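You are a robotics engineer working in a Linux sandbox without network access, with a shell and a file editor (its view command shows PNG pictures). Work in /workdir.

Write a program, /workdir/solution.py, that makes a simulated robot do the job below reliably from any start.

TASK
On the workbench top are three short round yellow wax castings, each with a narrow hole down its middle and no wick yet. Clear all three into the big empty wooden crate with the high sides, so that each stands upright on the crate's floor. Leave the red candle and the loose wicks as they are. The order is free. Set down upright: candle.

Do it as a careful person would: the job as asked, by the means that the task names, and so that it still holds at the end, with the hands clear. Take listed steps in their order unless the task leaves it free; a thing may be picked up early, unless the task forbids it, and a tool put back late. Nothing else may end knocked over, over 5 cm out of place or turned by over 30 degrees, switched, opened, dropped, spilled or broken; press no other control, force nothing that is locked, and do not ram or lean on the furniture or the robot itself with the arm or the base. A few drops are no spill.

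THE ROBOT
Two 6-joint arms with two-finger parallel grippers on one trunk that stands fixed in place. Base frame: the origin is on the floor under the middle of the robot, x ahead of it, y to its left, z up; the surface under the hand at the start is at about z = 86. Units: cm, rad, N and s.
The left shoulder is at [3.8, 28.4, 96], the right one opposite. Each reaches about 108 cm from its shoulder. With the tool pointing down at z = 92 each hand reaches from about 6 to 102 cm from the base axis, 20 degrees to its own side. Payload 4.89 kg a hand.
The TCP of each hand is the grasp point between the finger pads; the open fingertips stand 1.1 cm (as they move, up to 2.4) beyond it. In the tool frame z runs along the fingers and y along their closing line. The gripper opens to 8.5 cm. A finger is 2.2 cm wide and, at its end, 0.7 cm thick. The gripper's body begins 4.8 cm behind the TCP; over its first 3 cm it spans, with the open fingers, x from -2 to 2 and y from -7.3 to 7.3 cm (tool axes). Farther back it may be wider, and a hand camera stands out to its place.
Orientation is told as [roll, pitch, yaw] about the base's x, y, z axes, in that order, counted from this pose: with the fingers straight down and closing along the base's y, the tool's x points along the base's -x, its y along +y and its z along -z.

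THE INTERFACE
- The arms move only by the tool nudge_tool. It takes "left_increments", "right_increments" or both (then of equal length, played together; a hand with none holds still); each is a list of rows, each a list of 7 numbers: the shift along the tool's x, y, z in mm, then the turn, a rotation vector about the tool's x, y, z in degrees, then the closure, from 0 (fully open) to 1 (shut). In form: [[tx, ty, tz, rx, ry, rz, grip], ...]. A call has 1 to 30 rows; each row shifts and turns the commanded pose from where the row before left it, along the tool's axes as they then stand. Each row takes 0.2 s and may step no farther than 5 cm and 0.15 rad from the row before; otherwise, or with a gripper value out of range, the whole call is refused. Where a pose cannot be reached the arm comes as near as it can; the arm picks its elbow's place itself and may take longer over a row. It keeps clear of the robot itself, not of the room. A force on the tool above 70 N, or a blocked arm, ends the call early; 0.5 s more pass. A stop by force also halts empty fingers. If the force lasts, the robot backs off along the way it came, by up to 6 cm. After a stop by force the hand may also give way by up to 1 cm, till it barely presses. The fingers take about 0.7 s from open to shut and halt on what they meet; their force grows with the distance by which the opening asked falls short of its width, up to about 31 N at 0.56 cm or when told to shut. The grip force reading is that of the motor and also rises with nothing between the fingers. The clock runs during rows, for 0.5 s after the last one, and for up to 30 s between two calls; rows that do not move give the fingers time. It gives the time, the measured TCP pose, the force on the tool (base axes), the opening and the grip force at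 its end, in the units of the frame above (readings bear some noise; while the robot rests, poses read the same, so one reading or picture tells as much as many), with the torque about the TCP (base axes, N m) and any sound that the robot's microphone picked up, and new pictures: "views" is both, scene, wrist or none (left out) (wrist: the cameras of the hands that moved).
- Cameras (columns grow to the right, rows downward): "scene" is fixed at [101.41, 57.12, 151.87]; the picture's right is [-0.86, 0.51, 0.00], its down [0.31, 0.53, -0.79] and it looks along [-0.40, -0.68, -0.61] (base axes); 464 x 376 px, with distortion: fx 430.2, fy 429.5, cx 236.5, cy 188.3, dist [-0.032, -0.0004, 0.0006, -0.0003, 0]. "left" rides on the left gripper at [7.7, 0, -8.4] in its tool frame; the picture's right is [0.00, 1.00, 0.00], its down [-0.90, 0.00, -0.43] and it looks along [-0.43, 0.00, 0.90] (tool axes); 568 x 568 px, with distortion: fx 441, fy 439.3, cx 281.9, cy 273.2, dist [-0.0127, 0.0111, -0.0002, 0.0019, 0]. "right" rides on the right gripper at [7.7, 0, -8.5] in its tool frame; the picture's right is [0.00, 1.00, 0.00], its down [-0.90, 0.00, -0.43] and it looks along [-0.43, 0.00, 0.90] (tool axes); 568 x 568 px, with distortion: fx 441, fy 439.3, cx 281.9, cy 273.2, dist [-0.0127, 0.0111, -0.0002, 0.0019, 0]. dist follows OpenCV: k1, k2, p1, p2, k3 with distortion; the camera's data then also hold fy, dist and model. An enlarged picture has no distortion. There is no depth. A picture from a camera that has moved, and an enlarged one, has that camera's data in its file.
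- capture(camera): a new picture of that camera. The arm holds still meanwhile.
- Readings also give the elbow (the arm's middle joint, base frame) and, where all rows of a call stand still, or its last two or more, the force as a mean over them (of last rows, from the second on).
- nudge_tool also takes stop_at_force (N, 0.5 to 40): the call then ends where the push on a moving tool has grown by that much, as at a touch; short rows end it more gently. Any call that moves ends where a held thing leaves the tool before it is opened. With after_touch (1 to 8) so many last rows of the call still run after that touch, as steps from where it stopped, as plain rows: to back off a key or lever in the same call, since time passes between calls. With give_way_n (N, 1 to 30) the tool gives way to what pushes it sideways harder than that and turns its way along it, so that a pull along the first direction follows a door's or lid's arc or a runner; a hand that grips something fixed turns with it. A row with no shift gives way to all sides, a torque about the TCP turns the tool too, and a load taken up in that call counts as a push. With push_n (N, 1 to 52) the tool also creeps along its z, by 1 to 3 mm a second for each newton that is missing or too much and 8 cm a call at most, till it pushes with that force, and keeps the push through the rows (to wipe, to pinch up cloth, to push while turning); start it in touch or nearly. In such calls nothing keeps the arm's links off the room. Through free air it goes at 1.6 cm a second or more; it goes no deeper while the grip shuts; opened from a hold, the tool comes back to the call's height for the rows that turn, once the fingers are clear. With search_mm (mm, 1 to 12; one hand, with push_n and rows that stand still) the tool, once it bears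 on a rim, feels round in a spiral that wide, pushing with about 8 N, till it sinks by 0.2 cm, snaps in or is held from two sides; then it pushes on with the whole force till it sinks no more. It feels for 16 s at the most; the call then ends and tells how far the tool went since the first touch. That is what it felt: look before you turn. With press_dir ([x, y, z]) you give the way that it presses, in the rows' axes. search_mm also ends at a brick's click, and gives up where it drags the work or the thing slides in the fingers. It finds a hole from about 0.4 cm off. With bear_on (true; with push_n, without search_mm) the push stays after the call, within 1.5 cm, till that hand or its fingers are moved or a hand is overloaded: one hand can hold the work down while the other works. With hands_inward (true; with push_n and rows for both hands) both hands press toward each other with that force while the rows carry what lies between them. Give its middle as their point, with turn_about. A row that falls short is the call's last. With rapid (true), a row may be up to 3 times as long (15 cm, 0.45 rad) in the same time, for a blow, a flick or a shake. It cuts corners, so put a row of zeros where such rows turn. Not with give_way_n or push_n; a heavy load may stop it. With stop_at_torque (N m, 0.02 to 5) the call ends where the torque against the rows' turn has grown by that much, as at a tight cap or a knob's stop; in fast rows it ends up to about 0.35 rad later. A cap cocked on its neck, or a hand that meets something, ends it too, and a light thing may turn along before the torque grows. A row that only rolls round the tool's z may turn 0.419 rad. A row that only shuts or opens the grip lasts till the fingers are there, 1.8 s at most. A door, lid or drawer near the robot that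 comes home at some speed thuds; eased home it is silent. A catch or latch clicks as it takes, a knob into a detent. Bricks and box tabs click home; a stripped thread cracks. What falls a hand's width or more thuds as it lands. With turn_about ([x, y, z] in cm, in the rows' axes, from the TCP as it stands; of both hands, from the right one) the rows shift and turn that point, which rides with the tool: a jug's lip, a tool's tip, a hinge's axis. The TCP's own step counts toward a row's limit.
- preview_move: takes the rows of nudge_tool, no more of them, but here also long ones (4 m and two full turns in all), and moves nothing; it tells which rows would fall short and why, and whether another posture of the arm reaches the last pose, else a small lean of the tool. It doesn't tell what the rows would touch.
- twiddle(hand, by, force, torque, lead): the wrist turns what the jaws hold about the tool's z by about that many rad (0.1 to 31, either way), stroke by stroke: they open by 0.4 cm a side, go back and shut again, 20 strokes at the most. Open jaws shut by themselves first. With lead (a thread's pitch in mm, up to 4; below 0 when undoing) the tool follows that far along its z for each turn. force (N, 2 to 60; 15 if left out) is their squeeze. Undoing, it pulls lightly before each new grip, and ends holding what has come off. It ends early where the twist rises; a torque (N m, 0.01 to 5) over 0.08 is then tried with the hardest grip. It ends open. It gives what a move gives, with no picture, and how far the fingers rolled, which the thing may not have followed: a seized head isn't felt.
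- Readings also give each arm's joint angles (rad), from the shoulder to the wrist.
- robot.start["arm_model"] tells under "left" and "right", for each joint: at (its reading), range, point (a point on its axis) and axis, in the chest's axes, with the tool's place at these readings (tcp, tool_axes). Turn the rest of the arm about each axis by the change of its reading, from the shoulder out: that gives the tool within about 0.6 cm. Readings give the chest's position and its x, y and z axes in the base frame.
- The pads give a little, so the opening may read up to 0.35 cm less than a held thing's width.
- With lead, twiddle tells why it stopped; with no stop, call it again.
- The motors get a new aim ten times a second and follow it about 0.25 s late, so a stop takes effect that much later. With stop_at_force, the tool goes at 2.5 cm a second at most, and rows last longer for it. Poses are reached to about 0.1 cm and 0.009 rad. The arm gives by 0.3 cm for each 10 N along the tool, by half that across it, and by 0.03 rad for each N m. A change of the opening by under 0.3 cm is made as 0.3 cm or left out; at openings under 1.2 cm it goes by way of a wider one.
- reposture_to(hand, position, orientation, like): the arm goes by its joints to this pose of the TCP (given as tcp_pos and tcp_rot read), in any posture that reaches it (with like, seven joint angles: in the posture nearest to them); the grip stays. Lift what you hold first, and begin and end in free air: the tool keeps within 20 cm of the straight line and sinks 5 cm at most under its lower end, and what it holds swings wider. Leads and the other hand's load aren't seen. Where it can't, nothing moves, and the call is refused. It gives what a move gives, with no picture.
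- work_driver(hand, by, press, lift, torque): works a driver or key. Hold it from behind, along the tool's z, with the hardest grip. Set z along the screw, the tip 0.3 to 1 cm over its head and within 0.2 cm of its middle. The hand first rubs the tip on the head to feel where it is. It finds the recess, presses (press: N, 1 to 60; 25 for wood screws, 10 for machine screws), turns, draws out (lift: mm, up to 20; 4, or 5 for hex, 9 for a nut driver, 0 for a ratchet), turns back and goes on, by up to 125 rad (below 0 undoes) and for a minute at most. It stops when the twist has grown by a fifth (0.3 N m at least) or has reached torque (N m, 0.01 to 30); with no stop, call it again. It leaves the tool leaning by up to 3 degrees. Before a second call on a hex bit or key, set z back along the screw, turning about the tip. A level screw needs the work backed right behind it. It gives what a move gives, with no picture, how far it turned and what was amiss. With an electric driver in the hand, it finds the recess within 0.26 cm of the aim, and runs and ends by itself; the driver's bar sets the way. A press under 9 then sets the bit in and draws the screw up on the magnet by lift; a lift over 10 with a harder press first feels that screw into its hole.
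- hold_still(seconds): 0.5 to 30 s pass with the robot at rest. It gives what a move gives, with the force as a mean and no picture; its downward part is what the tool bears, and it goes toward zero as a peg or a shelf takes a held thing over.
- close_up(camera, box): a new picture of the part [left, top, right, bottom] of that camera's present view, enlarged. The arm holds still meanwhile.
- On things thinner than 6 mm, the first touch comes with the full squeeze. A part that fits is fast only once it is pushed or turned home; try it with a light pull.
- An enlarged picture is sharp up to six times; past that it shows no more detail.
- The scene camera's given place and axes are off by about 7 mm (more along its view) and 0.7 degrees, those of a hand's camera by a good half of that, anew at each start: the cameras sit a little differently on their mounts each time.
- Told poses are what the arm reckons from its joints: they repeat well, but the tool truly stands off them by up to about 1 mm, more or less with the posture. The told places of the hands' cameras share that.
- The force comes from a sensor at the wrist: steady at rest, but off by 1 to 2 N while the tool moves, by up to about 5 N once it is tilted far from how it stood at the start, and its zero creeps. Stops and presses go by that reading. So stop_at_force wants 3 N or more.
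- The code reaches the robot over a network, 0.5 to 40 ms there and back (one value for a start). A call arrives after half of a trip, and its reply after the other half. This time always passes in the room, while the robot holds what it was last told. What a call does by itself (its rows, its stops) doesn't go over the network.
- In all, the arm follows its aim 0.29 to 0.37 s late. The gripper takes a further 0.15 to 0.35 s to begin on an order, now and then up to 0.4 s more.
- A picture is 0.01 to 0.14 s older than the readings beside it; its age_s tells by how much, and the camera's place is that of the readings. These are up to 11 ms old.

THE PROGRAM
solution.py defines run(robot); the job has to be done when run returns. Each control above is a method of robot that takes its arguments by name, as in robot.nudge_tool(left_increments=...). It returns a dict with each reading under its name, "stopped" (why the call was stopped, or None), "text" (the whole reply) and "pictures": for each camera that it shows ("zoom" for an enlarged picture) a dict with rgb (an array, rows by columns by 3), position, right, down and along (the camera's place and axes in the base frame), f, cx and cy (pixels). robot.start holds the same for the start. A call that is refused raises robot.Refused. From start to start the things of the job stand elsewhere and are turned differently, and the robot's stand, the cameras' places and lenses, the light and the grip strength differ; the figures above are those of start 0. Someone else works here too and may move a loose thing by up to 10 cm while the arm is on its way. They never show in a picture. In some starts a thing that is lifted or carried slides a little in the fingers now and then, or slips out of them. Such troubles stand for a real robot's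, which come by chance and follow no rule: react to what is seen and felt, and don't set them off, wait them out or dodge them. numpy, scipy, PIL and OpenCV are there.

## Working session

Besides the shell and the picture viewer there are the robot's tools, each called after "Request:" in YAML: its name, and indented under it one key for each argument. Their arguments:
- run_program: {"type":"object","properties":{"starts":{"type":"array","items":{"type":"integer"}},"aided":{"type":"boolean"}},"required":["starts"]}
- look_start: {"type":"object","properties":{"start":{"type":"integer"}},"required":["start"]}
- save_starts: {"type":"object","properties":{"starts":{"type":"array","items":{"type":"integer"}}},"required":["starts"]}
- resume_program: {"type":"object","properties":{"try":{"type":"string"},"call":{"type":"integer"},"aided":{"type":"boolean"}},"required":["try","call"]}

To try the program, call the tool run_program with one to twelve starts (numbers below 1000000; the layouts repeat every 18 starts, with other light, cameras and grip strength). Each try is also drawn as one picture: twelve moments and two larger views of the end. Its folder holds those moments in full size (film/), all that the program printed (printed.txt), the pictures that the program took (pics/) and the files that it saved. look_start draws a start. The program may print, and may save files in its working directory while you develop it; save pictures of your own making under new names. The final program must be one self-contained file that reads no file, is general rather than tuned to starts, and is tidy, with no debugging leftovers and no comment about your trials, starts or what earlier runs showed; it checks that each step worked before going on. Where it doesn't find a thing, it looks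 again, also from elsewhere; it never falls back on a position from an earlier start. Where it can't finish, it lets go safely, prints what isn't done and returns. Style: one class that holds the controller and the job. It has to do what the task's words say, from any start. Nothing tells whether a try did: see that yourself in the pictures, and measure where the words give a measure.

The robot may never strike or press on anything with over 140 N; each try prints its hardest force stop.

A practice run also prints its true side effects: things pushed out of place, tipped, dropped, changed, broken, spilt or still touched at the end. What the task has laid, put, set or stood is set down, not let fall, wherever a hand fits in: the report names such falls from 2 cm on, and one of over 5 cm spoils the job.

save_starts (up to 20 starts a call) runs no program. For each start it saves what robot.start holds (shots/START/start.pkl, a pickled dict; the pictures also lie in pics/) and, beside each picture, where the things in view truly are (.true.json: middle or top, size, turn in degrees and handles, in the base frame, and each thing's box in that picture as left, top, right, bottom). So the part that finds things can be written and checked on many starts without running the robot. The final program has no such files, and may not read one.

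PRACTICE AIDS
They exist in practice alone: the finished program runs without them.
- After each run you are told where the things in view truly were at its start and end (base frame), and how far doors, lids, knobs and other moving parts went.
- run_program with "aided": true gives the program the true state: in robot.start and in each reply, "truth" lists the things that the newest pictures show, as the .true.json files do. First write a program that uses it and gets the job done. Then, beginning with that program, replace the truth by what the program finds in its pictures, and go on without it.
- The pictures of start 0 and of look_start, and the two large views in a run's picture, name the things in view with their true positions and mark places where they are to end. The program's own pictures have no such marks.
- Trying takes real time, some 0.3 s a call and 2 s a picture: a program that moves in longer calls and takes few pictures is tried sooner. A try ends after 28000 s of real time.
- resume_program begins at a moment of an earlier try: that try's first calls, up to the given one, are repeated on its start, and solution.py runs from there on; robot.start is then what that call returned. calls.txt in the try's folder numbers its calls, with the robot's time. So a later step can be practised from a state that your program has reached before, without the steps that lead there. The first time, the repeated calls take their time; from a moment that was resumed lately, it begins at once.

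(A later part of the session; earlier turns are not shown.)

```bash
cd /workdir/dev && wc -l core.py && sed -n 1,420p core.py
```

```text
1020 core.py
"""Clears the three yellow wax castings into the wooden crate, upright.

Lengths are in cm and angles in rad, in the base frame. A hand pose is a TCP
position, a yaw and a lean about the closing line of the fingers, which so
stays level. A positive lean brings the hand camera above the fingers.
"""
from contextlib import suppress
from itertools import product
from types import SimpleNamespace

import cv2
import numpy as np
from scipy import ndimage
from scipy.spatial.transform import Rotation

UP = np.array([0.0, 0.0, 1.0])
HANDS = {"left": 1, "right": -1}

BENCH = 86.0                    # height of the bench top
CLEAR = 97.0                    # everything on the bench is lower, with room to spare
SHELF = (88.0, 139.0)           # front edge and underside of the shelf over the bench
COUNT = 3
RADIUS, HEIGHT, DISH = 1.85, 5.15, 0.2      # a casting; its top is dished, its foot flat
CRATE = SimpleNamespace(half=np.array([16.0, 11.0]), wall=0.8, rim=7.0, floor=0.4)
TRAY = SimpleNamespace(half=np.array([10.3, 6.4]), wall=0.5, rim=1.4, floor=0.4)

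OPEN = 8.5
CAMERA = np.array([7.7, 0.0, -8.45])        # in the tool frame
# Spheres on a finger: out from the pad's face, back from its tip, spread across it, radius.
FINGER = [(0.38, 0.35, 0.75, 0.4), (0.38, 1.1, 0.75, 0.4), (0.45, 1.9, 0.75, 0.45), (0.6, 2.7, 0.8, 0.6),
          (0.9, 3.6, 0.7, 0.8), (1.6, 4.5, 0.7, 0.8), (2.5, 5.1, 0.7, 0.7)]
# Spheres on the gripper's body and its camera: centre in the tool frame, radius.
BODY = [(0, 0, -10.5, 4.2), (0, 0, -14, 4.2), (0, 0, -18.5, 4.3), (8.2, 0, -9.5, 3.2), (5.5, 0, -12.5, 3.0)]
SHOULDER, SHOULDER_RADIUS = 17.0, 7.0       # its housing stands out sideways, lower than the crate's rim
TRUNK = 17.5                    # the robot's own parts end behind this x, and the things on the bench begin
ACROSS = 34.0                   # the parked arm is farther out than this
PARK = np.array([68.0, 44.0, 118.0, 0.0, 0.0])      # of the left hand; mirrored for the right
RISE = 6.0                      # a hand comes to its work and leaves it straight up, by this much
YAWS, LEANS = np.radians(np.arange(0, 360, 10)), np.radians(np.arange(-40, 61, 5))
BEST_LEAN, STANDING_UP = np.radians(30), np.radians(50)
# Points of the bench to look at, and from how far.
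SCAN = [(38, 0, 44), (62, 0, 40), (86, 0, 34), (38, 25, 42), (62, 28, 40), (86, 22, 34),
        (86, -22, 34), (62, -28, 40), (38, -25, 42)]
STEPS, PATIENCE = 80, 7
GRID_ORIGIN, GRID_SHAPE = np.array([10.0, -60.0, BENCH + 0.5]), (106, 121, 10)


class Trouble(Exception):
    """A step went wrong in a way that calls for a fresh look."""


def dot(a, b):
    return (a * b).sum(-1)


def norm(v):
    return np.linalg.norm(v, axis=-1)


def unit(v):
    return v / (norm(v)[..., None] + 1e-9)


def wrap(angle):
    return (angle + np.pi) % (2 * np.pi) - np.pi


def level(heading):
    """Level unit vectors with these headings."""
    return np.stack([np.cos(heading), np.sin(heading), np.zeros_like(heading)], -1)


def heading_of(v):
    return np.arctan2(v[..., 1], v[..., 0])


def orientation(yaw, lean):
    """Matrices whose columns are the tool's axes."""
    yaw, lean = np.broadcast_arrays(np.asarray(yaw, float), np.asarray(lean, float))
    back, cos, sin = -level(yaw), np.cos(lean)[..., None], np.sin(lean)[..., None]
    return np.stack([cos * back + sin * UP, level(yaw + np.pi / 2), sin * back - cos * UP], -1)


def combinations(*axes):
    """Every combination of the given values, as one flat array for each axis."""
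    return [grid.ravel() for grid in np.meshgrid(*axes, indexing="ij")]


def corner_distance(a, b):
    """Signed distance to the region where both a and b are negative."""
    return np.hypot(np.maximum(a, 0), np.maximum(b, 0)) + np.minimum(np.maximum(a, b), 0)


def fingertip(opening):
    """How far the fingertips stand beyond the TCP; they swing out as they close."""
    return np.sqrt(5.75 ** 2 - (opening / 2 - 0.57) ** 2) - 3.3


def half_height(axis):
    """How far a casting with this axis reaches below its middle."""
    up = np.minimum(np.abs(axis[..., 2]), 1)
    return HEIGHT / 2 * up + RADIUS * np.sqrt(1 - up ** 2)


def raised(poses, height):
    return poses + np.multiply.outer(height, [0, 0, 1, 0, 0])


def stands(casting):
    return abs(casting.axis[2]) > 0.5


class CastingJob:
    def __init__(self, robot):
        self.robot = robot
        self.now = dict(robot.start)
        self.random = np.random.default_rng(0)
        self.arms = {hand: self.measure_arm(robot.start, hand) for hand in HANDS}
        self.closure = {hand: 0.0 for hand in HANDS}
        self.hand = self.parked = None
        self.held = None
        self.castings = []
        self.crate = self.tray = None
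        self.surveyed = self.upset = False
        self.setbacks = self.regrips = 0
        self.forget_clutter()
        self.tints, self.mounts = {}, {}
        for camera, picture in robot.start["pictures"].items():
            self.tints[camera] = self.bench_tint(picture)
            if camera in HANDS:
                self.mounts[camera] = self.calibrate(camera, picture)

    # ---------------------------------------------------------------- pictures

    def climb(self, score, start, spread, rounds=10, tries=48):
        """Maximises a score, given for rows of parameters, by a narrowing random search."""
        best, spread = np.array(start, float), np.array(spread, float)
        for _ in range(rounds):
            trial = best + spread * self.random.standard_normal((tries, len(best)))
            trial[0] = best
            elite = trial[np.argsort(-score(trial))[:tries // 8]]
            best, spread = elite.mean(0), 0.5 * (spread + elite.std(0))
        return best, float(score(best[None])[0])

    @staticmethod
    def channels(picture, black=None, blur=1.3):
        """Red, green and blue with the camera's black level taken off, and that level."""
        light = (cv2.GaussianBlur(picture["rgb"].astype(np.float32), (0, 0), blur) / 255) ** 2.2
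        if black is None:
            black = np.percentile(light[::3, ::3].reshape(-1, 3), 1, axis=0)
        return *np.moveaxis(np.maximum(light - 0.9 * black, 1e-4) ** (1 / 2.2), -1, 0), black

    def bench_tint(self, picture):
        """Gains for green and blue that give the bench its usual colour."""
        red, green, blue, _ = self.channels(picture)
        bench = (blue < 0.62 * red) & (green > 0.5 * red) & (red > 0.25)
        if bench.mean() < 0.1:
            return 1.0, 1.0
        return 0.645 / np.median((green / red)[bench]), 0.375 / np.median((blue / red)[bench])

    def calibrate(self, hand, picture):
        """The hand camera's offset from its told place (tool axes), from the pads it sees."""
        red, _, blue, _ = self.channels(picture)
        view = SimpleNamespace(**picture, maps=np.clip(red - blue, 0, 0.25).astype(np.float32))
        opening = self.now[hand + "_opening"]
        inner, tip = opening / 2, fingertip(opening)
        edges = []
        for side, t in zip(*combinations([1, -1], np.linspace(0, 1, 8))):
            edges += [[0.9, side * (inner + 0.2 + 0.35 * t), tip - 0.1, 0.7, 0, 0.7]] * 2
            edges += [[0.7 - 1.3 * t, side * inner, tip, 0, -0.7 * side, 0.7],
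                      [-1.1, side * inner, tip - 0.6 - 2.6 * t, -0.5, -0.85 * side, 0],
                      [1.1, side * (inner + 0.72), tip - 0.4 - 0.9 * t, 0.3, 0.95 * side, 0]]
        position, axes = self.tool(hand)
        edges = np.array(edges)
        points, outward = position + edges[:, :3] @ axes.T, edges[:, 3:] @ axes.T

        def contrast(offsets, gaps):
            at = points - (offsets @ axes.T)[:, None]
            steps = [self.sample(view, at + gap * outward) - self.sample(view, at - gap * outward)
                     for gap in gaps]
            return np.tanh(np.array(steps) / 0.15).mean((0, 2))

        coarse = np.stack(combinations(*[np.linspace(-1.2, 1.2, 13)] * 3), -1)
        start = coarse[contrast(coarse, (0.1, 0.2)).argmax()]
        offset, fit = self.climb(lambda x: contrast(x, (0.04, 0.1)), start, [0.15] * 3, 14)
        return offset if fit > 0.3 else np.zeros(3)

    def develop(self, camera, picture, black=None, blur=1.3):
        """A view: the camera's data, and maps of waxiness, brightness and what isn't hidden.

        Waxiness is the lack of blue, which hardly changes with shading: about 0.62
        for the bench, 0.73 for wood, 0.87 for the wax and less for anything else.
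        """
        view = SimpleNamespace(**{"fy": picture["f"], "dist": np.zeros(5), **picture})
        view.camera = camera
        red, green, blue, view.black = self.channels(picture, black, blur)
        green_gain, blue_gain = self.tints[camera]
        green = green_gain * green / red
        warm = np.clip(np.minimum(green - 0.34, 0.9 - green) / 0.06, 0, 1)
        waxiness = 0.4 + warm * np.clip(0.6 - blue_gain * blue / red, 0, 1)
        shown = np.ones(red.shape, np.uint8)
        if camera in HANDS:
            position, axes = self.tool(camera)
            view.position = view.position + axes @ self.mounts[camera]
            shown[int(view.cy + 0.6 * view.fy):] = 0
            for part in self.finger_parts(self.now[camera + "_opening"]):
                pixels = np.stack(self.project(view, position + part @ axes.T), -1)
                cv2.fillConvexPoly(shown, cv2.convexHull(pixels.astype(np.int32)), 0)
        view.maps = np.dstack([waxiness, np.log(red + 0.05), shown]).astype(np.float32)
        return view

    @staticmethod
    def finger_parts(opening):
        """Corners (tool frame) of convex parts that cover what a hand camera sees of its hand."""
        inner, tip = opening / 2, fingertip(opening)
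        outlines = [(1.25, [(-0.1, 0.1), (0.9, 0.1), (1.0, -3.9), (-0.1, -3.9)]),
                    (1.3, [(0.5, -1.2), (1.7, -1.7), (2.1, -3.6), (0.3, -3.9)]),
                    (2.1, [(0.1, -3.7), (2.6, -3.7), (3.6, -4.6), (3.6, -6.5), (-0.4, -6.5)])]
        return [np.array([[x, side * (inner + y), tip + z] for y, z in outline for x in (-half, half)])
                for half, outline in outlines for side in (1, -1)]

    @staticmethod
    def project(view, points):
        ray = points - view.position
        depth = np.maximum(ray @ view.along, 1e-3)
        x, y = (np.clip(ray @ axis / depth, -3, 3) for axis in (view.right, view.down))
        k1, k2, p1, p2, _ = view.dist
        r2 = np.minimum(x * x + y * y, 1.0)
        scale = 1 + k1 * r2 + k2 * r2 * r2
        return (view.f * (x * scale + 2 * p1 * x * y + p2 * (r2 + 2 * x * x)) + view.cx,
                view.fy * (y * scale + p1 * (r2 + 2 * y * y) + 2 * p2 * x * y) + view.cy)

    def sample(self, view, points):
        """The view's maps where a 2-D array of points appears; zero outside the picture."""
        column, row = (c.astype(np.float32) for c in self.project(view, points))
        values = cv2.remap(view.maps, column, row, cv2.INTER_LINEAR)
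        return np.moveaxis(values, -1, 0) if values.ndim == 3 else values

    def across(self, view, points, step):
        """Waxiness inside and outside an edge, its step in brightness, and whether it shows."""
        inside, outside = self.sample(view, points - step), self.sample(view, points + step)
        edge = np.tanh(np.abs(inside[1] - outside[1]) / 0.25)
        return inside[0], outside[0], edge, (inside[2] > 0.99) & (outside[2] > 0.99)

    # ---------------------------------------------------------------- castings

    @staticmethod
    def outline(eye, middles, axes):
        """Edge points of castings, their outward normals as seen from the eye, and the
        length that each stands for on the silhouette and on a rim inside it."""
        middles, axes = middles[:, None], axes[:, None]
        sideways = unit(np.cross(axes, eye - middles) + 1e-6)
        facing = np.cross(sideways, axes)
        angles = (np.arange(28)[:, None] + 0.5) * 2 * np.pi / 28
        ring = np.cos(angles) * facing + np.sin(angles) * sideways
        pieces = []
        for end in (axes, -axes):
            points = middles + HEIGHT / 2 * end + RADIUS * ring
            sight = unit(eye - points)
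            normals = np.cross(np.cross(axes, ring), sight)
            length = norm(normals) * RADIUS * 2 * np.pi / 28
            face, flank = dot(end, sight) > 0, dot(ring, sight) > 0
            normals = unit(normals) * np.sign(dot(normals, ring + end))[..., None]
            pieces.append((points, normals, length * (face != flank), length * (face & flank)))
        cos = np.minimum(RADIUS / (dot(facing, eye - middles) + 1e-9), 1)[..., None]
        for side in (sideways, -sideways):
            normals = cos * facing + np.sqrt(1 - cos ** 2) * side
            points = middles + RADIUS * normals + (np.arange(10)[:, None] - 4.5) * HEIGHT / 10 * axes
            length = norm(np.cross(axes, unit(eye - points))) * HEIGHT / 10 * (cos[..., 0] < 1)
            pieces.append((points, np.broadcast_to(normals, points.shape), length, 0 * length))
        return [np.concatenate(piece, 1) for piece in zip(*pieces)]

    def casting_match(self, view, middles, axes, slack=0.0, edges=0.2):
        """How well castings in these poses fit the view, by colour and by edges: about 1 at best."""
        points, normals, silhouette, rim = self.outline(view.position, middles, axes)
        pixel = norm(middles - view.position)[:, None, None] / view.f
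        total = 0
        for gap in (2 * pixel + slack / 2, 4 * pixel + slack):
            inside, outside, edge, shown = self.across(view, points, gap * normals)
            colour = np.tanh((inside - np.maximum(outside, 0.6)) / 0.12)
            colour *= np.clip((inside - 0.7) / 0.08, 0, 1)
            gain = (shown * ((1.2 - edges) * silhouette * colour + edges * (silhouette + rim) * edge)).sum(1)
            total += gain / np.maximum((shown * silhouette).sum(1), 0.6 * silhouette.sum(1))
        return total / 2

    def visible_share(self, view, casting):
        points, _, silhouette, _ = self.outline(view.position, casting.middle[None], casting.axis[None])
        return float((self.sample(view, points)[2] * silhouette).sum() / silhouette.sum())

    def fit_free(self, views, middle, axis, shift, turn, slack=0.0):
        """Refines a casting's middle and axis; returns them and the match."""
        def match(x):
            return np.mean([self.casting_match(v, x[:, :3], unit(x[:, 3:]), slack) for v in views], 0)

        best, fit = self.climb(match, [*middle, *axis], [shift] * 3 + [turn] * 3, 14, 64)
        return best[:3], unit(best[3:]), fit

    def resting(self, rows, lying):
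        """Middles and axes of castings that stand or lie at rows of (x, y, heading)."""
        axes = level(rows[:, 2]) if lying else np.tile(UP, (len(rows), 1))
        return np.c_[rows[:, :2], self.floor(rows[:, :2]) + half_height(axes)], axes

    def wax_spots(self, view):
        """Places on the bench that the view shows mostly in the colour of wax."""
        x, y = np.meshgrid(np.arange(10, 116, 0.25), np.arange(-60, 61, 0.25), indexing="ij")
        waxiness, _, shown = self.sample(view, np.stack([x, y, np.full_like(x, BENCH + 3)], -1))
        wax = ndimage.gaussian_filter(np.clip((waxiness - 0.72) / 0.12, 0, 1) * shown, 4)[::3, ::3]
        best = np.argsort(-wax.ravel())[:min(700, (wax > 0.3).sum())]
        return np.c_[x[::3, ::3].ravel()[best], y[::3, ::3].ravel()[best]]

    def find_castings(self, view):
        """The standing and lying castings that a view shows, the plainest first."""
        spots, found = self.wax_spots(view), []
        for lying in (False, True) if len(spots) else ():
            spot, heading = combinations(np.arange(len(spots)), np.arange(8 if lying else 1) * np.pi / 8)
            rows = np.c_[spots[spot], heading]
            fits = self.casting_match(view, *self.resting(rows, lying), 0.4)
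            for _ in range(6):
                if fits.max() < 0.2:
                    break
                seed = rows[fits.argmax()]
                fits[norm(rows[:, :2] - seed[:2]) < 2.5] = 0
                row, fit = self.climb(lambda x: self.casting_match(view, *self.resting(x, lying), 0.05),
                                      seed, [0.35, 0.35, 0.15], 7, 32)
                (middle,), (axis,) = self.resting(row[None], lying)
                found.append(SimpleNamespace(middle=middle, axis=axis, fit=fit - 0.05 * lying))
        kept = []
        for casting in sorted(found, key=lambda c: -c.fit):
            if casting.fit > 0.5 and all(norm(casting.middle - k.middle) > 3.2 for k in kept):
                kept.append(casting)
        return kept

    def hole_depth(self, view, casting):
        """How far the hole in the end that faces the camera lies under that end's rim, or None."""
        middle, axis, fit = self.fit_free([view], casting.middle, casting.axis, 0.2, 0.05)
        middle, axis, fit = self.fit_free([view], middle, axis, 0.1, 0.02)
        end = axis * np.sign(axis @ (view.position - middle))
        sideways = unit(np.cross(end, view.position - middle))
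        angles = np.arange(12)[:, None] * np.pi / 6
        ring = np.cos(angles) * sideways + np.sin(angles) * np.cross(sideways, end)
        depth, shift = combinations(np.linspace(-0.4, 0.6, 51), np.linspace(-0.2, 0.2, 11))
        centres = middle + (HEIGHT / 2 - depth[:, None]) * end + shift[:, None] * sideways
        inner, outer = (self.sample(view, centres[:, None] + r * ring)[1].mean(1) for r in (0.09, 0.3))
        darkness = outer - inner
        if fit < 0.5 or darkness.max() < 0.06:
            return None
        return float(np.average(depth, weights=np.maximum(darkness - 0.6 * darkness.max(), 0)))

    # ------------------------------------------------------------ crate and tray

    def box_match(self, view, shape, poses, gaps):
        """How well open wooden boxes at rows of (x, y, yaw) fit, and the share that shows."""
        along = (np.arange(14) - 6.5) / 7.5
        local = np.array([[*(shape.half * (normal + t * np.array(normal[::-1]))), *normal]
                          for normal in ((1, 0), (-1, 0), (0, 1), (0, -1)) for t in along])
        axes = np.stack([level(poses[:, 2]), level(poses[:, 2] + np.pi / 2)], 1)
        rim = np.c_[poses[:, :2], np.full(len(poses), BENCH + shape.rim)][:, None] + local[:, :2] @ axes
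        normals = local[:, 2:] @ axes
        silhouette = rim - shape.rim * UP * (dot(view.position - rim, normals) > 0)[..., None]
        total = 0
        for gap in gaps:
            inside, outside, _, shown = self.across(view, silhouette, gap * normals)
            gain = np.tanh((inside - np.maximum(outside, 0.6)) / 0.06)
            for edge in (rim, rim - shape.wall * normals):
                gain += 0.3 * self.across(view, edge, min(gap, shape.wall / 2) * normals)[2]
            total += (gain * shown).sum(1) / np.maximum(shown.sum(1), 0.3 * len(local))
        return total / len(gaps), shown.mean(1)

    def fit_box(self, view, shape, start, shift):
        pose, fit = self.climb(lambda x: self.box_match(view, shape, x, (0.2, 0.4))[0],
                               start, [shift, shift, shift / 15], 10, 32)
        share = float(self.box_match(view, shape, pose[None], (0.3,))[1][0])
        return SimpleNamespace(shape=shape, pose=pose, fit=fit, share=share)

    def find_box(self, view, shape):
        """The box of this shape that the view shows, or None."""
        x, y = np.meshgrid(np.arange(15, 110, 1.5), np.arange(-50, 51, 1.5), indexing="ij")
        waxiness, _, shown = self.sample(view, np.stack([x, y, np.full_like(x, BENCH + shape.rim)], -1))
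        wood = ndimage.uniform_filter((waxiness > 0.66) * shown, 5) > 0.5
        spot, yaw = combinations(np.arange(wood.sum()), np.radians(np.arange(0, 180, 6)))
        if not len(spot):
            return None
        coarse = np.c_[x[wood][spot], y[wood][spot], yaw]
        scores = []
        for chunk in np.array_split(coarse, len(coarse) // 4000 + 1):
            fit, share = self.box_match(view, shape, chunk, (1.0,))
            scores.append(fit * np.minimum(share + 0.3, 1))
        starts = coarse[np.argsort(-np.concatenate(scores))[:4]]
        box = max((self.fit_box(view, shape, start, 0.7) for start in starts), key=lambda b: b.fit)
        return box if box.fit > 0.75 and box.share > 0.55 else None

    @staticmethod
    def outside(box, points):
        """Signed level distance of points from the outer faces of a box."""
        offset = points[..., :2] - box.pose[:2]
        along, across = level(box.pose[2])[:2], level(box.pose[2] + np.pi / 2)[:2]
        return corner_distance(np.abs(offset @ along) - box.shape.half[0],
                               np.abs(offset @ across) - box.shape.half[1])

    def floor(self, points):
        """Height of the surface that a thing rests on at these places."""
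        height = np.full(points.shape[:-1], BENCH)
        for box in filter(None, (self.crate, self.tray)):
            height[self.outside(box, points) < 0] = BENCH + box.shape.floor
        return height

    # ------------------------------------------------------------------- clutter

    def forget_clutter(self):
        self.solid, self.empty = np.zeros(GRID_SHAPE, bool), np.zeros(GRID_SHAPE, bool)
        self.clutter = np.full(GRID_SHAPE, 20.0)

    def carve(self, view):
        """Updates the distance to the other things on the bench: they may fill
        every cell through which no view has shown bench, wood or wax."""
        margin = 5 if view.camera in HANDS else 11
        foreign = ((view.maps[..., 0] < 0.53) & (view.maps[..., 2] > 0)).astype(np.uint8)
        foreign = cv2.morphologyEx(foreign, cv2.MORPH_OPEN, np.ones((4, 4)))
        plain = cv2.erode(1 - foreign, np.ones((margin, margin))) * view.maps[..., 2]
        marks = SimpleNamespace(**{**vars(view), "maps": np.dstack([foreign, plain]).astype(np.float32)})
```

```bash
cd /workdir/dev && sed -n 420,740p core.py
```

```text
        marks = SimpleNamespace(**{**vars(view), "maps": np.dstack([foreign, plain]).astype(np.float32)})
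        cells = GRID_ORIGIN + np.moveaxis(np.indices(GRID_SHAPE), 0, -1)
        foreign, plain = self.sample(marks, cells.reshape(GRID_SHAPE[0], -1, 3)).reshape(2, *GRID_SHAPE)
        self.empty |= plain > 0.9
        if view.camera in HANDS:
            self.solid |= foreign > 0.5
        filled = np.logical_or.accumulate((self.solid & ~self.empty)[..., ::-1], 2)[..., ::-1]
        if filled.any():
            self.clutter = ndimage.distance_transform_edt(~filled) - 0.7

    def room(self, points, ignore=None):
        """Distance from points to the nearest thing on the bench, but for one casting."""
        cells = np.moveaxis(points - GRID_ORIGIN, -1, 0)
        above = np.maximum(cells[2] - GRID_SHAPE[2] + 1, 0)
        room = np.hypot(np.maximum(ndimage.map_coordinates(self.clutter, cells, order=1, mode="nearest"), 0), above)
        room = np.minimum(room, corner_distance(SHELF[0] - points[..., 0], SHELF[1] - points[..., 2]))
        for box in filter(None, (self.crate, self.tray)):
            wall = np.abs(self.outside(box, points) + box.shape.wall / 2) - box.shape.wall / 2
            room = np.minimum(room, corner_distance(wall, points[..., 2] - BENCH - box.shape.rim))
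        for casting in self.castings:
            if casting is not ignore:
                offset = points - casting.middle
                room = np.minimum(room, corner_distance(np.abs(offset @ casting.axis) - HEIGHT / 2,
                                                        norm(np.cross(offset, casting.axis)) - RADIUS))
        return room

    # ---------------------------------------------------------------- kinematics

    @staticmethod
    def measure_arm(start, hand):
        """The lengths of an arm, from its model."""
        model = start["arm_model"][hand]
        point, axis = np.array(model["point"]), np.array(model["axis"])
        upper, fore = (norm(np.cross(point[b] - point[a], axis[1])) for a, b in ((1, 3), (3, 4)))
        return SimpleNamespace(base=point[0] + start["chest position"], reach=upper + fore,
                               offset=(point[5] - point[0]) @ axis[1],
                               link=abs((point[6] - point[5]) @ axis[5]),
                               tool=(model["tcp"] - point[5]) @ np.array(model["tool_axes"])[:, 2],
                               roll=model["range"][6][1])

    def tool(self, hand):
        """The measured TCP position and tool axes."""
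        turn = Rotation.from_euler("xyz", self.now[hand + "_tcp_rot"]).as_matrix()
        return np.array(self.now[hand + "_tcp_pos"]), turn @ orientation(0, 0)

    def pose(self, hand):
        position, axes = self.tool(hand)
        pose = np.array([*position, heading_of(axes[:, 1]) - np.pi / 2, np.arctan2(axes[2, 0], -axes[2, 2])])
        return self.posture(hand, pose).poses

    def posture(self, hand, poses):
        """How the arm stands in these poses. A positive strain means that it can't, and
        the poses come back with their yaws counted the way that the wrist has to roll."""
        arm = self.arms[hand]
        x, _, z = np.moveaxis(orientation(poses[..., 3], poses[..., 4]), -1, 0)
        wrist = poses[..., :3] - arm.tool * z
        radius = norm((wrist - arm.base)[..., :2])
        heading = heading_of(wrist - arm.base) - np.arcsin(np.clip(arm.offset / radius, -1, 1))
        side = level(heading + np.pi / 2)
        link = unit(np.cross(z, side))
        roll = np.arctan2(dot(np.cross(link, x), z), -dot(link, x))
        bend = wrist - arm.link * link
        joints = np.stack([wrist, bend, bend - arm.offset * side / 2, bend - arm.offset * side], -2)
        stretch = norm(joints[..., 3, :] - arm.base)
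        excess = stretch - (arm.reach - 1.2)
        shoulder = arm.base + np.copysign(SHOULDER, arm.offset) * side
        shoulder_room = self.outside(self.crate, shoulder) if self.crate else TRUNK - shoulder[..., 0]
        strain = np.max([excess, 26 - stretch, 20 - radius, 30 * (np.abs(roll) - arm.roll + 0.2),
                         SHOULDER_RADIUS - shoulder_room, 6 - self.from_robot(hand, wrist),
                         6 - self.from_robot(hand, bend), 6 - self.from_robot(hand, poses)], 0)
        poses = poses.copy()
        poses[..., 3] = heading + roll + wrap(poses[..., 3] - heading - roll)
        return SimpleNamespace(poses=poses, joints=joints, heading=heading, excess=excess, strain=strain)

    @staticmethod
    def from_robot(hand, points):
        """Distance of points on one arm from the trunk and from the other, parked arm."""
        return np.minimum(points[..., 0] - TRUNK, ACROSS + HANDS[hand] * points[..., 1])

    def spheres(self, hand, poses, openings):
        """Centres and radii of spheres that cover the hand and the wrist."""
        rows = list(BODY)
        for opening in openings:
            inner, tip = opening / 2, fingertip(opening)
            rows += [[x * spread, side * (inner + out), tip - back, radius]
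                     for out, back, spread, radius in FINGER for x in (-1, 0, 1) for side in (1, -1)]
            rows += [[0, y * (inner / 2 + 3.1), -6.6, 2.1] for y in np.linspace(-1, 1, 5)]
        rows = np.array(rows)
        turned = rows[:, :3] @ np.swapaxes(orientation(poses[..., 3], poses[..., 4]), -1, -2)
        centres = np.concatenate([poses[..., None, :3] + turned, self.posture(hand, poses).joints], -2)
        return centres, np.r_[rows[:, 3], [5.5] * 4]

    def leeway(self, hand, poses, openings, ignore=None):
        """Room around the hand in poses that it comes to from above; negative if out of reach."""
        reached = self.posture(hand, np.stack([poses, raised(poses, RISE)])).strain.max(0) < 0
        centres, radii = self.spheres(hand, poses[reached], openings)
        over_floor = centres[..., 2] - self.floor(centres) - radii
        room = self.room(centres, ignore)
        room[:, :-2] = np.minimum(room, self.from_robot(hand, centres))[:, :-2]
        leeway = np.full(len(poses), -1.0)
        leeway[reached] = np.minimum(room - radii, 3 * over_floor - 0.6).min(-1)
        return leeway

    def within_reach(self, hand, poses):
        """The poses, drawn toward the shoulder where the arm would be overstretched."""
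        poses = poses.copy()
        for _ in range(3):
            posture = self.posture(hand, poses)
            poses[..., :3] -= np.maximum(posture.excess + 0.05, 0)[..., None] * 1.1 * level(posture.heading)
        return poses

    def aloft(self, hand, poses):
        """The poses, raised until the hand and its load are clear of all that is on the bench."""
        centres, radii = self.spheres(hand, poses, [self.now[hand + "_opening"]])
        lowest = (centres[..., 2] - radii).min(-1)
        if self.held:
            middle, axis = self.carried(self.held, poses)
            lowest = np.minimum(lowest, middle[..., 2] - half_height(axis))
        return self.within_reach(hand, raised(poses, np.maximum(CLEAR - lowest, 0)))

    @staticmethod
    def carried(hold, poses):
        """Middle and axis of a casting that a hand in these poses holds."""
        axes = orientation(poses[..., 3], poses[..., 4])
        return poses[..., :3] + axes @ hold.middle, axes @ hold.axis

    # -------------------------------------------------------------------- motion

    def nudge(self, rows, **options):
        rows = [[*map(float, row), self.closure[self.hand]] for row in rows]
        self.now.update(self.robot.nudge_tool(**{self.hand + "_increments": rows}, **options))

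    def jaws(self, opening):
        closure = float(np.clip(1 - opening / OPEN, 0, 1))
        if closure != self.closure[self.hand]:
            self.closure[self.hand] = closure
            self.nudge([[0] * 6])

    def check_grip(self):
        if self.held and self.now[self.hand + "_opening"] < self.held.width - 0.6:
            self.held, self.upset = None, True
            raise Trouble("the casting slipped out of the fingers")

    def follow(self, waypoints, step=4.0, **options):
        """Moves the hand through poses. With stop_at_force, tells whether it touched."""
        path = np.vstack([self.pose(self.hand), waypoints])
        moves = np.diff(path, axis=0)
        marks = np.r_[0, np.cumsum(np.maximum(norm(moves[:, :3]) / step, norm(moves[:, 3:]) / 0.125))]
        stops = np.linspace(0, marks[-1], int(marks[-1] + 0.9) + 1)[1:]
        path = np.stack([np.interp(stops, marks, column) for column in path.T], -1)
        for first in range(0, len(path), 30):
            position, axes = self.tool(self.hand)
            rows = []
            for pose in path[first:first + 30]:
                following = orientation(*pose[3:])
                turn = Rotation.from_matrix(axes.T @ following).as_rotvec(degrees=True)
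                rows.append([*(10 * (pose[:3] - position) @ axes), *turn])
                position, axes = pose[:3], following
            self.nudge(rows, **options)
            self.check_grip()
            if self.now["stopped"] and "stop_at_force" in options:
                return True
            miss = self.pose(self.hand) - pose
            if self.now["stopped"] or norm(miss[:3]) > 0.8 or norm(wrap(miss[3:])) > 0.06:
                raise Trouble(self.now["stopped"] or "the arm fell short")
        return False

    def shaft(self, pose):
        """Poses from this one up into free air, the first stretch straight up."""
        top = self.aloft(self.hand, pose)
        return [pose, self.within_reach(self.hand, raised(pose, min(RISE, top[2] - pose[2]))), top]

    def rise(self):
        self.follow(self.shaft(self.pose(self.hand))[1:], 3.0)

    def route(self, start, goal):
        """A path through free air. A load is taken round other things rather than over them."""
        t = np.linspace(0, 1, 21)[:, None]

        def paths(bends):
            path = np.tile(start + t * (goal - start), (len(bends), 1, 1))
            path[..., :2] += 3 * t * (1 - t) * ((1 - t) * bends[:, None, :2] + t * bends[:, None, 2:])
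            bearing = heading_of(path[..., :3] - self.arms[self.hand].base)
            path[..., 3] += bearing - np.linspace(bearing[:, 0], bearing[:, -1], len(t), axis=1)
            return self.within_reach(self.hand, path)

        def merit(bends):
            path = paths(bends)
            lengths = norm(np.gradient(path[..., :3], axis=1))
            cost = lengths + 5 * np.maximum(self.posture(self.hand, path).strain, 0)
            if self.held:
                path[..., 2] = BENCH + 2
                cost += 0.15 * lengths * np.maximum(8 - self.room(path[..., :3]), 0) ** 2
            return -cost.sum(1)

        length = norm(goal[:3] - start[:3])
        bends = self.climb(merit, np.zeros(4), [0.35 * length * (length > 12)] * 4)[0]
        return self.aloft(self.hand, paths(bends[None])[0])

    def travel(self, goal):
        """Goes up, across through free air, and down to a pose."""
        self.rise()
        goal, above, top = self.shaft(self.posture(self.hand, goal).poses)
        self.follow(self.route(self.pose(self.hand), top), 3.0 if self.held else 4.0)
        self.follow([above, goal], 2.5)

    def work_with(self, hand):
        """Parks the other hand out of this one's way."""
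        other = next(other for other in HANDS if other != hand)
        if self.parked != other:
            self.hand, self.parked = other, None
            self.travel(PARK * [1, HANDS[other], 1, 1, 1])
        self.hand, self.parked = hand, other

    # ------------------------------------------------------------------- looking

    def blocked(self, eye, point, ignore=None):
        """Whether something stands in the line of sight to a point."""
        sight = point + np.linspace(2.5, 12, 10)[:, None] * unit(eye - point)[..., None, :]
        return self.room(sight, ignore).min(-1) < 0.6

    def aim(self, point, distance, tilt=0.0, headings=YAWS, ignore=None):
        """Brings a hand camera to look at a point, from above or tilted toward one of some headings."""
        heading, flip, bearing = combinations(headings, [1, -1], np.radians([12, 20, 28]))
        eye = point - distance * (np.sin(tilt) * level(heading) - np.cos(tilt) * UP)
        yaw, lean = heading + np.pi * (flip > 0), bearing + flip * tilt
        wanted = np.c_[eye - orientation(yaw, lean) @ CAMERA, yaw, lean]
        options = []
        for hand in [self.hand] if self.held else HANDS:
            poses = self.aloft(hand, wanted)
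            shift = norm(poses - wanted)
            merit = self.convenience(hand, poses) - 0.2 * shift - np.abs(bearing - np.radians(20))
            merit -= 3 * self.blocked(eye, point, ignore)
            poses_ok = (self.leeway(hand, poses, [OPEN]) > 1) & (shift < 0.4 * distance)
            options += [(m, hand, pose) for m, pose in zip(merit[poses_ok], poses[poses_ok])]
        if options:
            _, hand, pose = max(options, key=lambda option: option[0])
            self.work_with(hand)
            if not self.held:
                self.rise()
                self.jaws(OPEN)
            self.travel(pose)
        return bool(options)

    def look(self, boxes=False):
        """Takes a picture with the working hand and updates what is known."""
        self.now.update(self.robot.capture(camera=self.hand))
        view = self.develop(self.hand, self.now["pictures"][self.hand])
        if self.held:
            self.check_grip()
            self.measure_hold(view)
        if boxes:
            self.update_boxes(view)
        self.track(view)
        self.carve(view)
        return view

    def measure_hold(self, view):
        """Finds how the casting now sits in the fingers, and masks it out of the view."""
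        position, axes = self.tool(self.hand)
        middle, axis = position + axes @ self.held.middle, axes @ self.held.axis
        back = np.cross(UP, axes[:, 1])
        unmasked = SimpleNamespace(**{**vars(view), "maps": np.maximum(view.maps, np.float32([0, -9, 1]))})

        def slid(x):
            turned = Rotation.from_rotvec(x[:, 2:] * axes[:, 1]).apply(axis)
            return middle - x[:, :1] * UP + x[:, 1:2] * back, turned

        def match(x, slack=0.0):
            change = 0.02 * np.abs(x[:, 0]) + 0.2 * np.abs(x[:, 2])
            return self.casting_match(unmasked, *slid(x), slack, 0.7) - change

        coarse = np.stack(combinations(np.arange(-0.6, 3.7, 0.3), np.arange(-1.6, 1.7, 0.2),
                                       np.radians(np.arange(-32, 33, 8))), -1)
        starts = [np.zeros(3), *coarse[np.argsort(-match(coarse, 0.12))[:3]]]
        best, fit = max((self.climb(match, start, [0.2, 0.12, 0.05]) for start in starts), key=lambda c: c[1])
        if fit > 0.35:
            (middle,), (axis,) = slid(best[None])
            self.held.middle, self.held.axis = (middle - position) @ axes, axis @ axes
        points, normals, _, _ = self.outline(view.position, middle[None], axis[None])
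        hull = cv2.convexHull(np.stack(self.project(view, (points + 0.3 * normals)[0]), -1).astype(np.int32))
        view.maps[..., 2] = cv2.fillConvexPoly(view.maps[..., 2].copy(), hull, 0)

    def update_boxes(self, view):
        crate, tray = self.find_box(view, CRATE), self.find_box(view, TRAY)
        if crate and (not self.crate or crate.share > self.crate.share):
            self.crate = crate
        if tray and (not self.tray or tray.fit * tray.share > self.tray.fit * self.tray.share):
            if not self.crate or self.outside(self.crate, tray.pose) > TRAY.half[1] - 1:
                self.tray = tray

    def track(self, view):
        """Matches the castings in a view to the known ones, drops those that are gone, adds new ones."""
        found = self.find_castings(view)
        for old in self.castings:
            twins = [new for new in found if norm(new.middle - old.middle) < 2 and stands(new) == stands(old)]
            if twins:
                new = twins[0]
                found = [other for other in found if other is not new]
                old.seen = self.now["clock"]
                if self.visible_share(view, new) > 0.6:
                    old.middle, old.axis = new.middle, new.axis * (1 if new.axis @ old.axis > 0 else -1)
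            elif self.visible_share(view, old) > 0.8 and not self.blocked(view.position, old.middle, old):
                old.gone = self.casting_match(view, old.middle[None], old.axis[None], 0.5)[0] < 0.4
        for new in found:
            if new.fit > 0.6 and self.visible_share(view, new) > 0.7:
                for old in self.castings:
                    old.gone |= norm(old.middle - new.middle) < 3.2
                self.remember(new.middle, new.axis, known=stands(new) and not self.upset)
        self.castings = [casting for casting in self.castings if not casting.gone]

    def remember(self, middle, axis, known, placed=False):
        """Notes a casting. If it is known which end is its top, the axis points there."""
        self.castings.append(SimpleNamespace(middle=middle, axis=axis, known=known, placed=placed,
                                             gone=False, seen=self.now["clock"]))
        return self.castings[-1]

    def survey(self):
        """Looks over the middle of the bench, and farther out while something is missing."""
        self.forget_clutter()
        self.crate = self.tray = None
```

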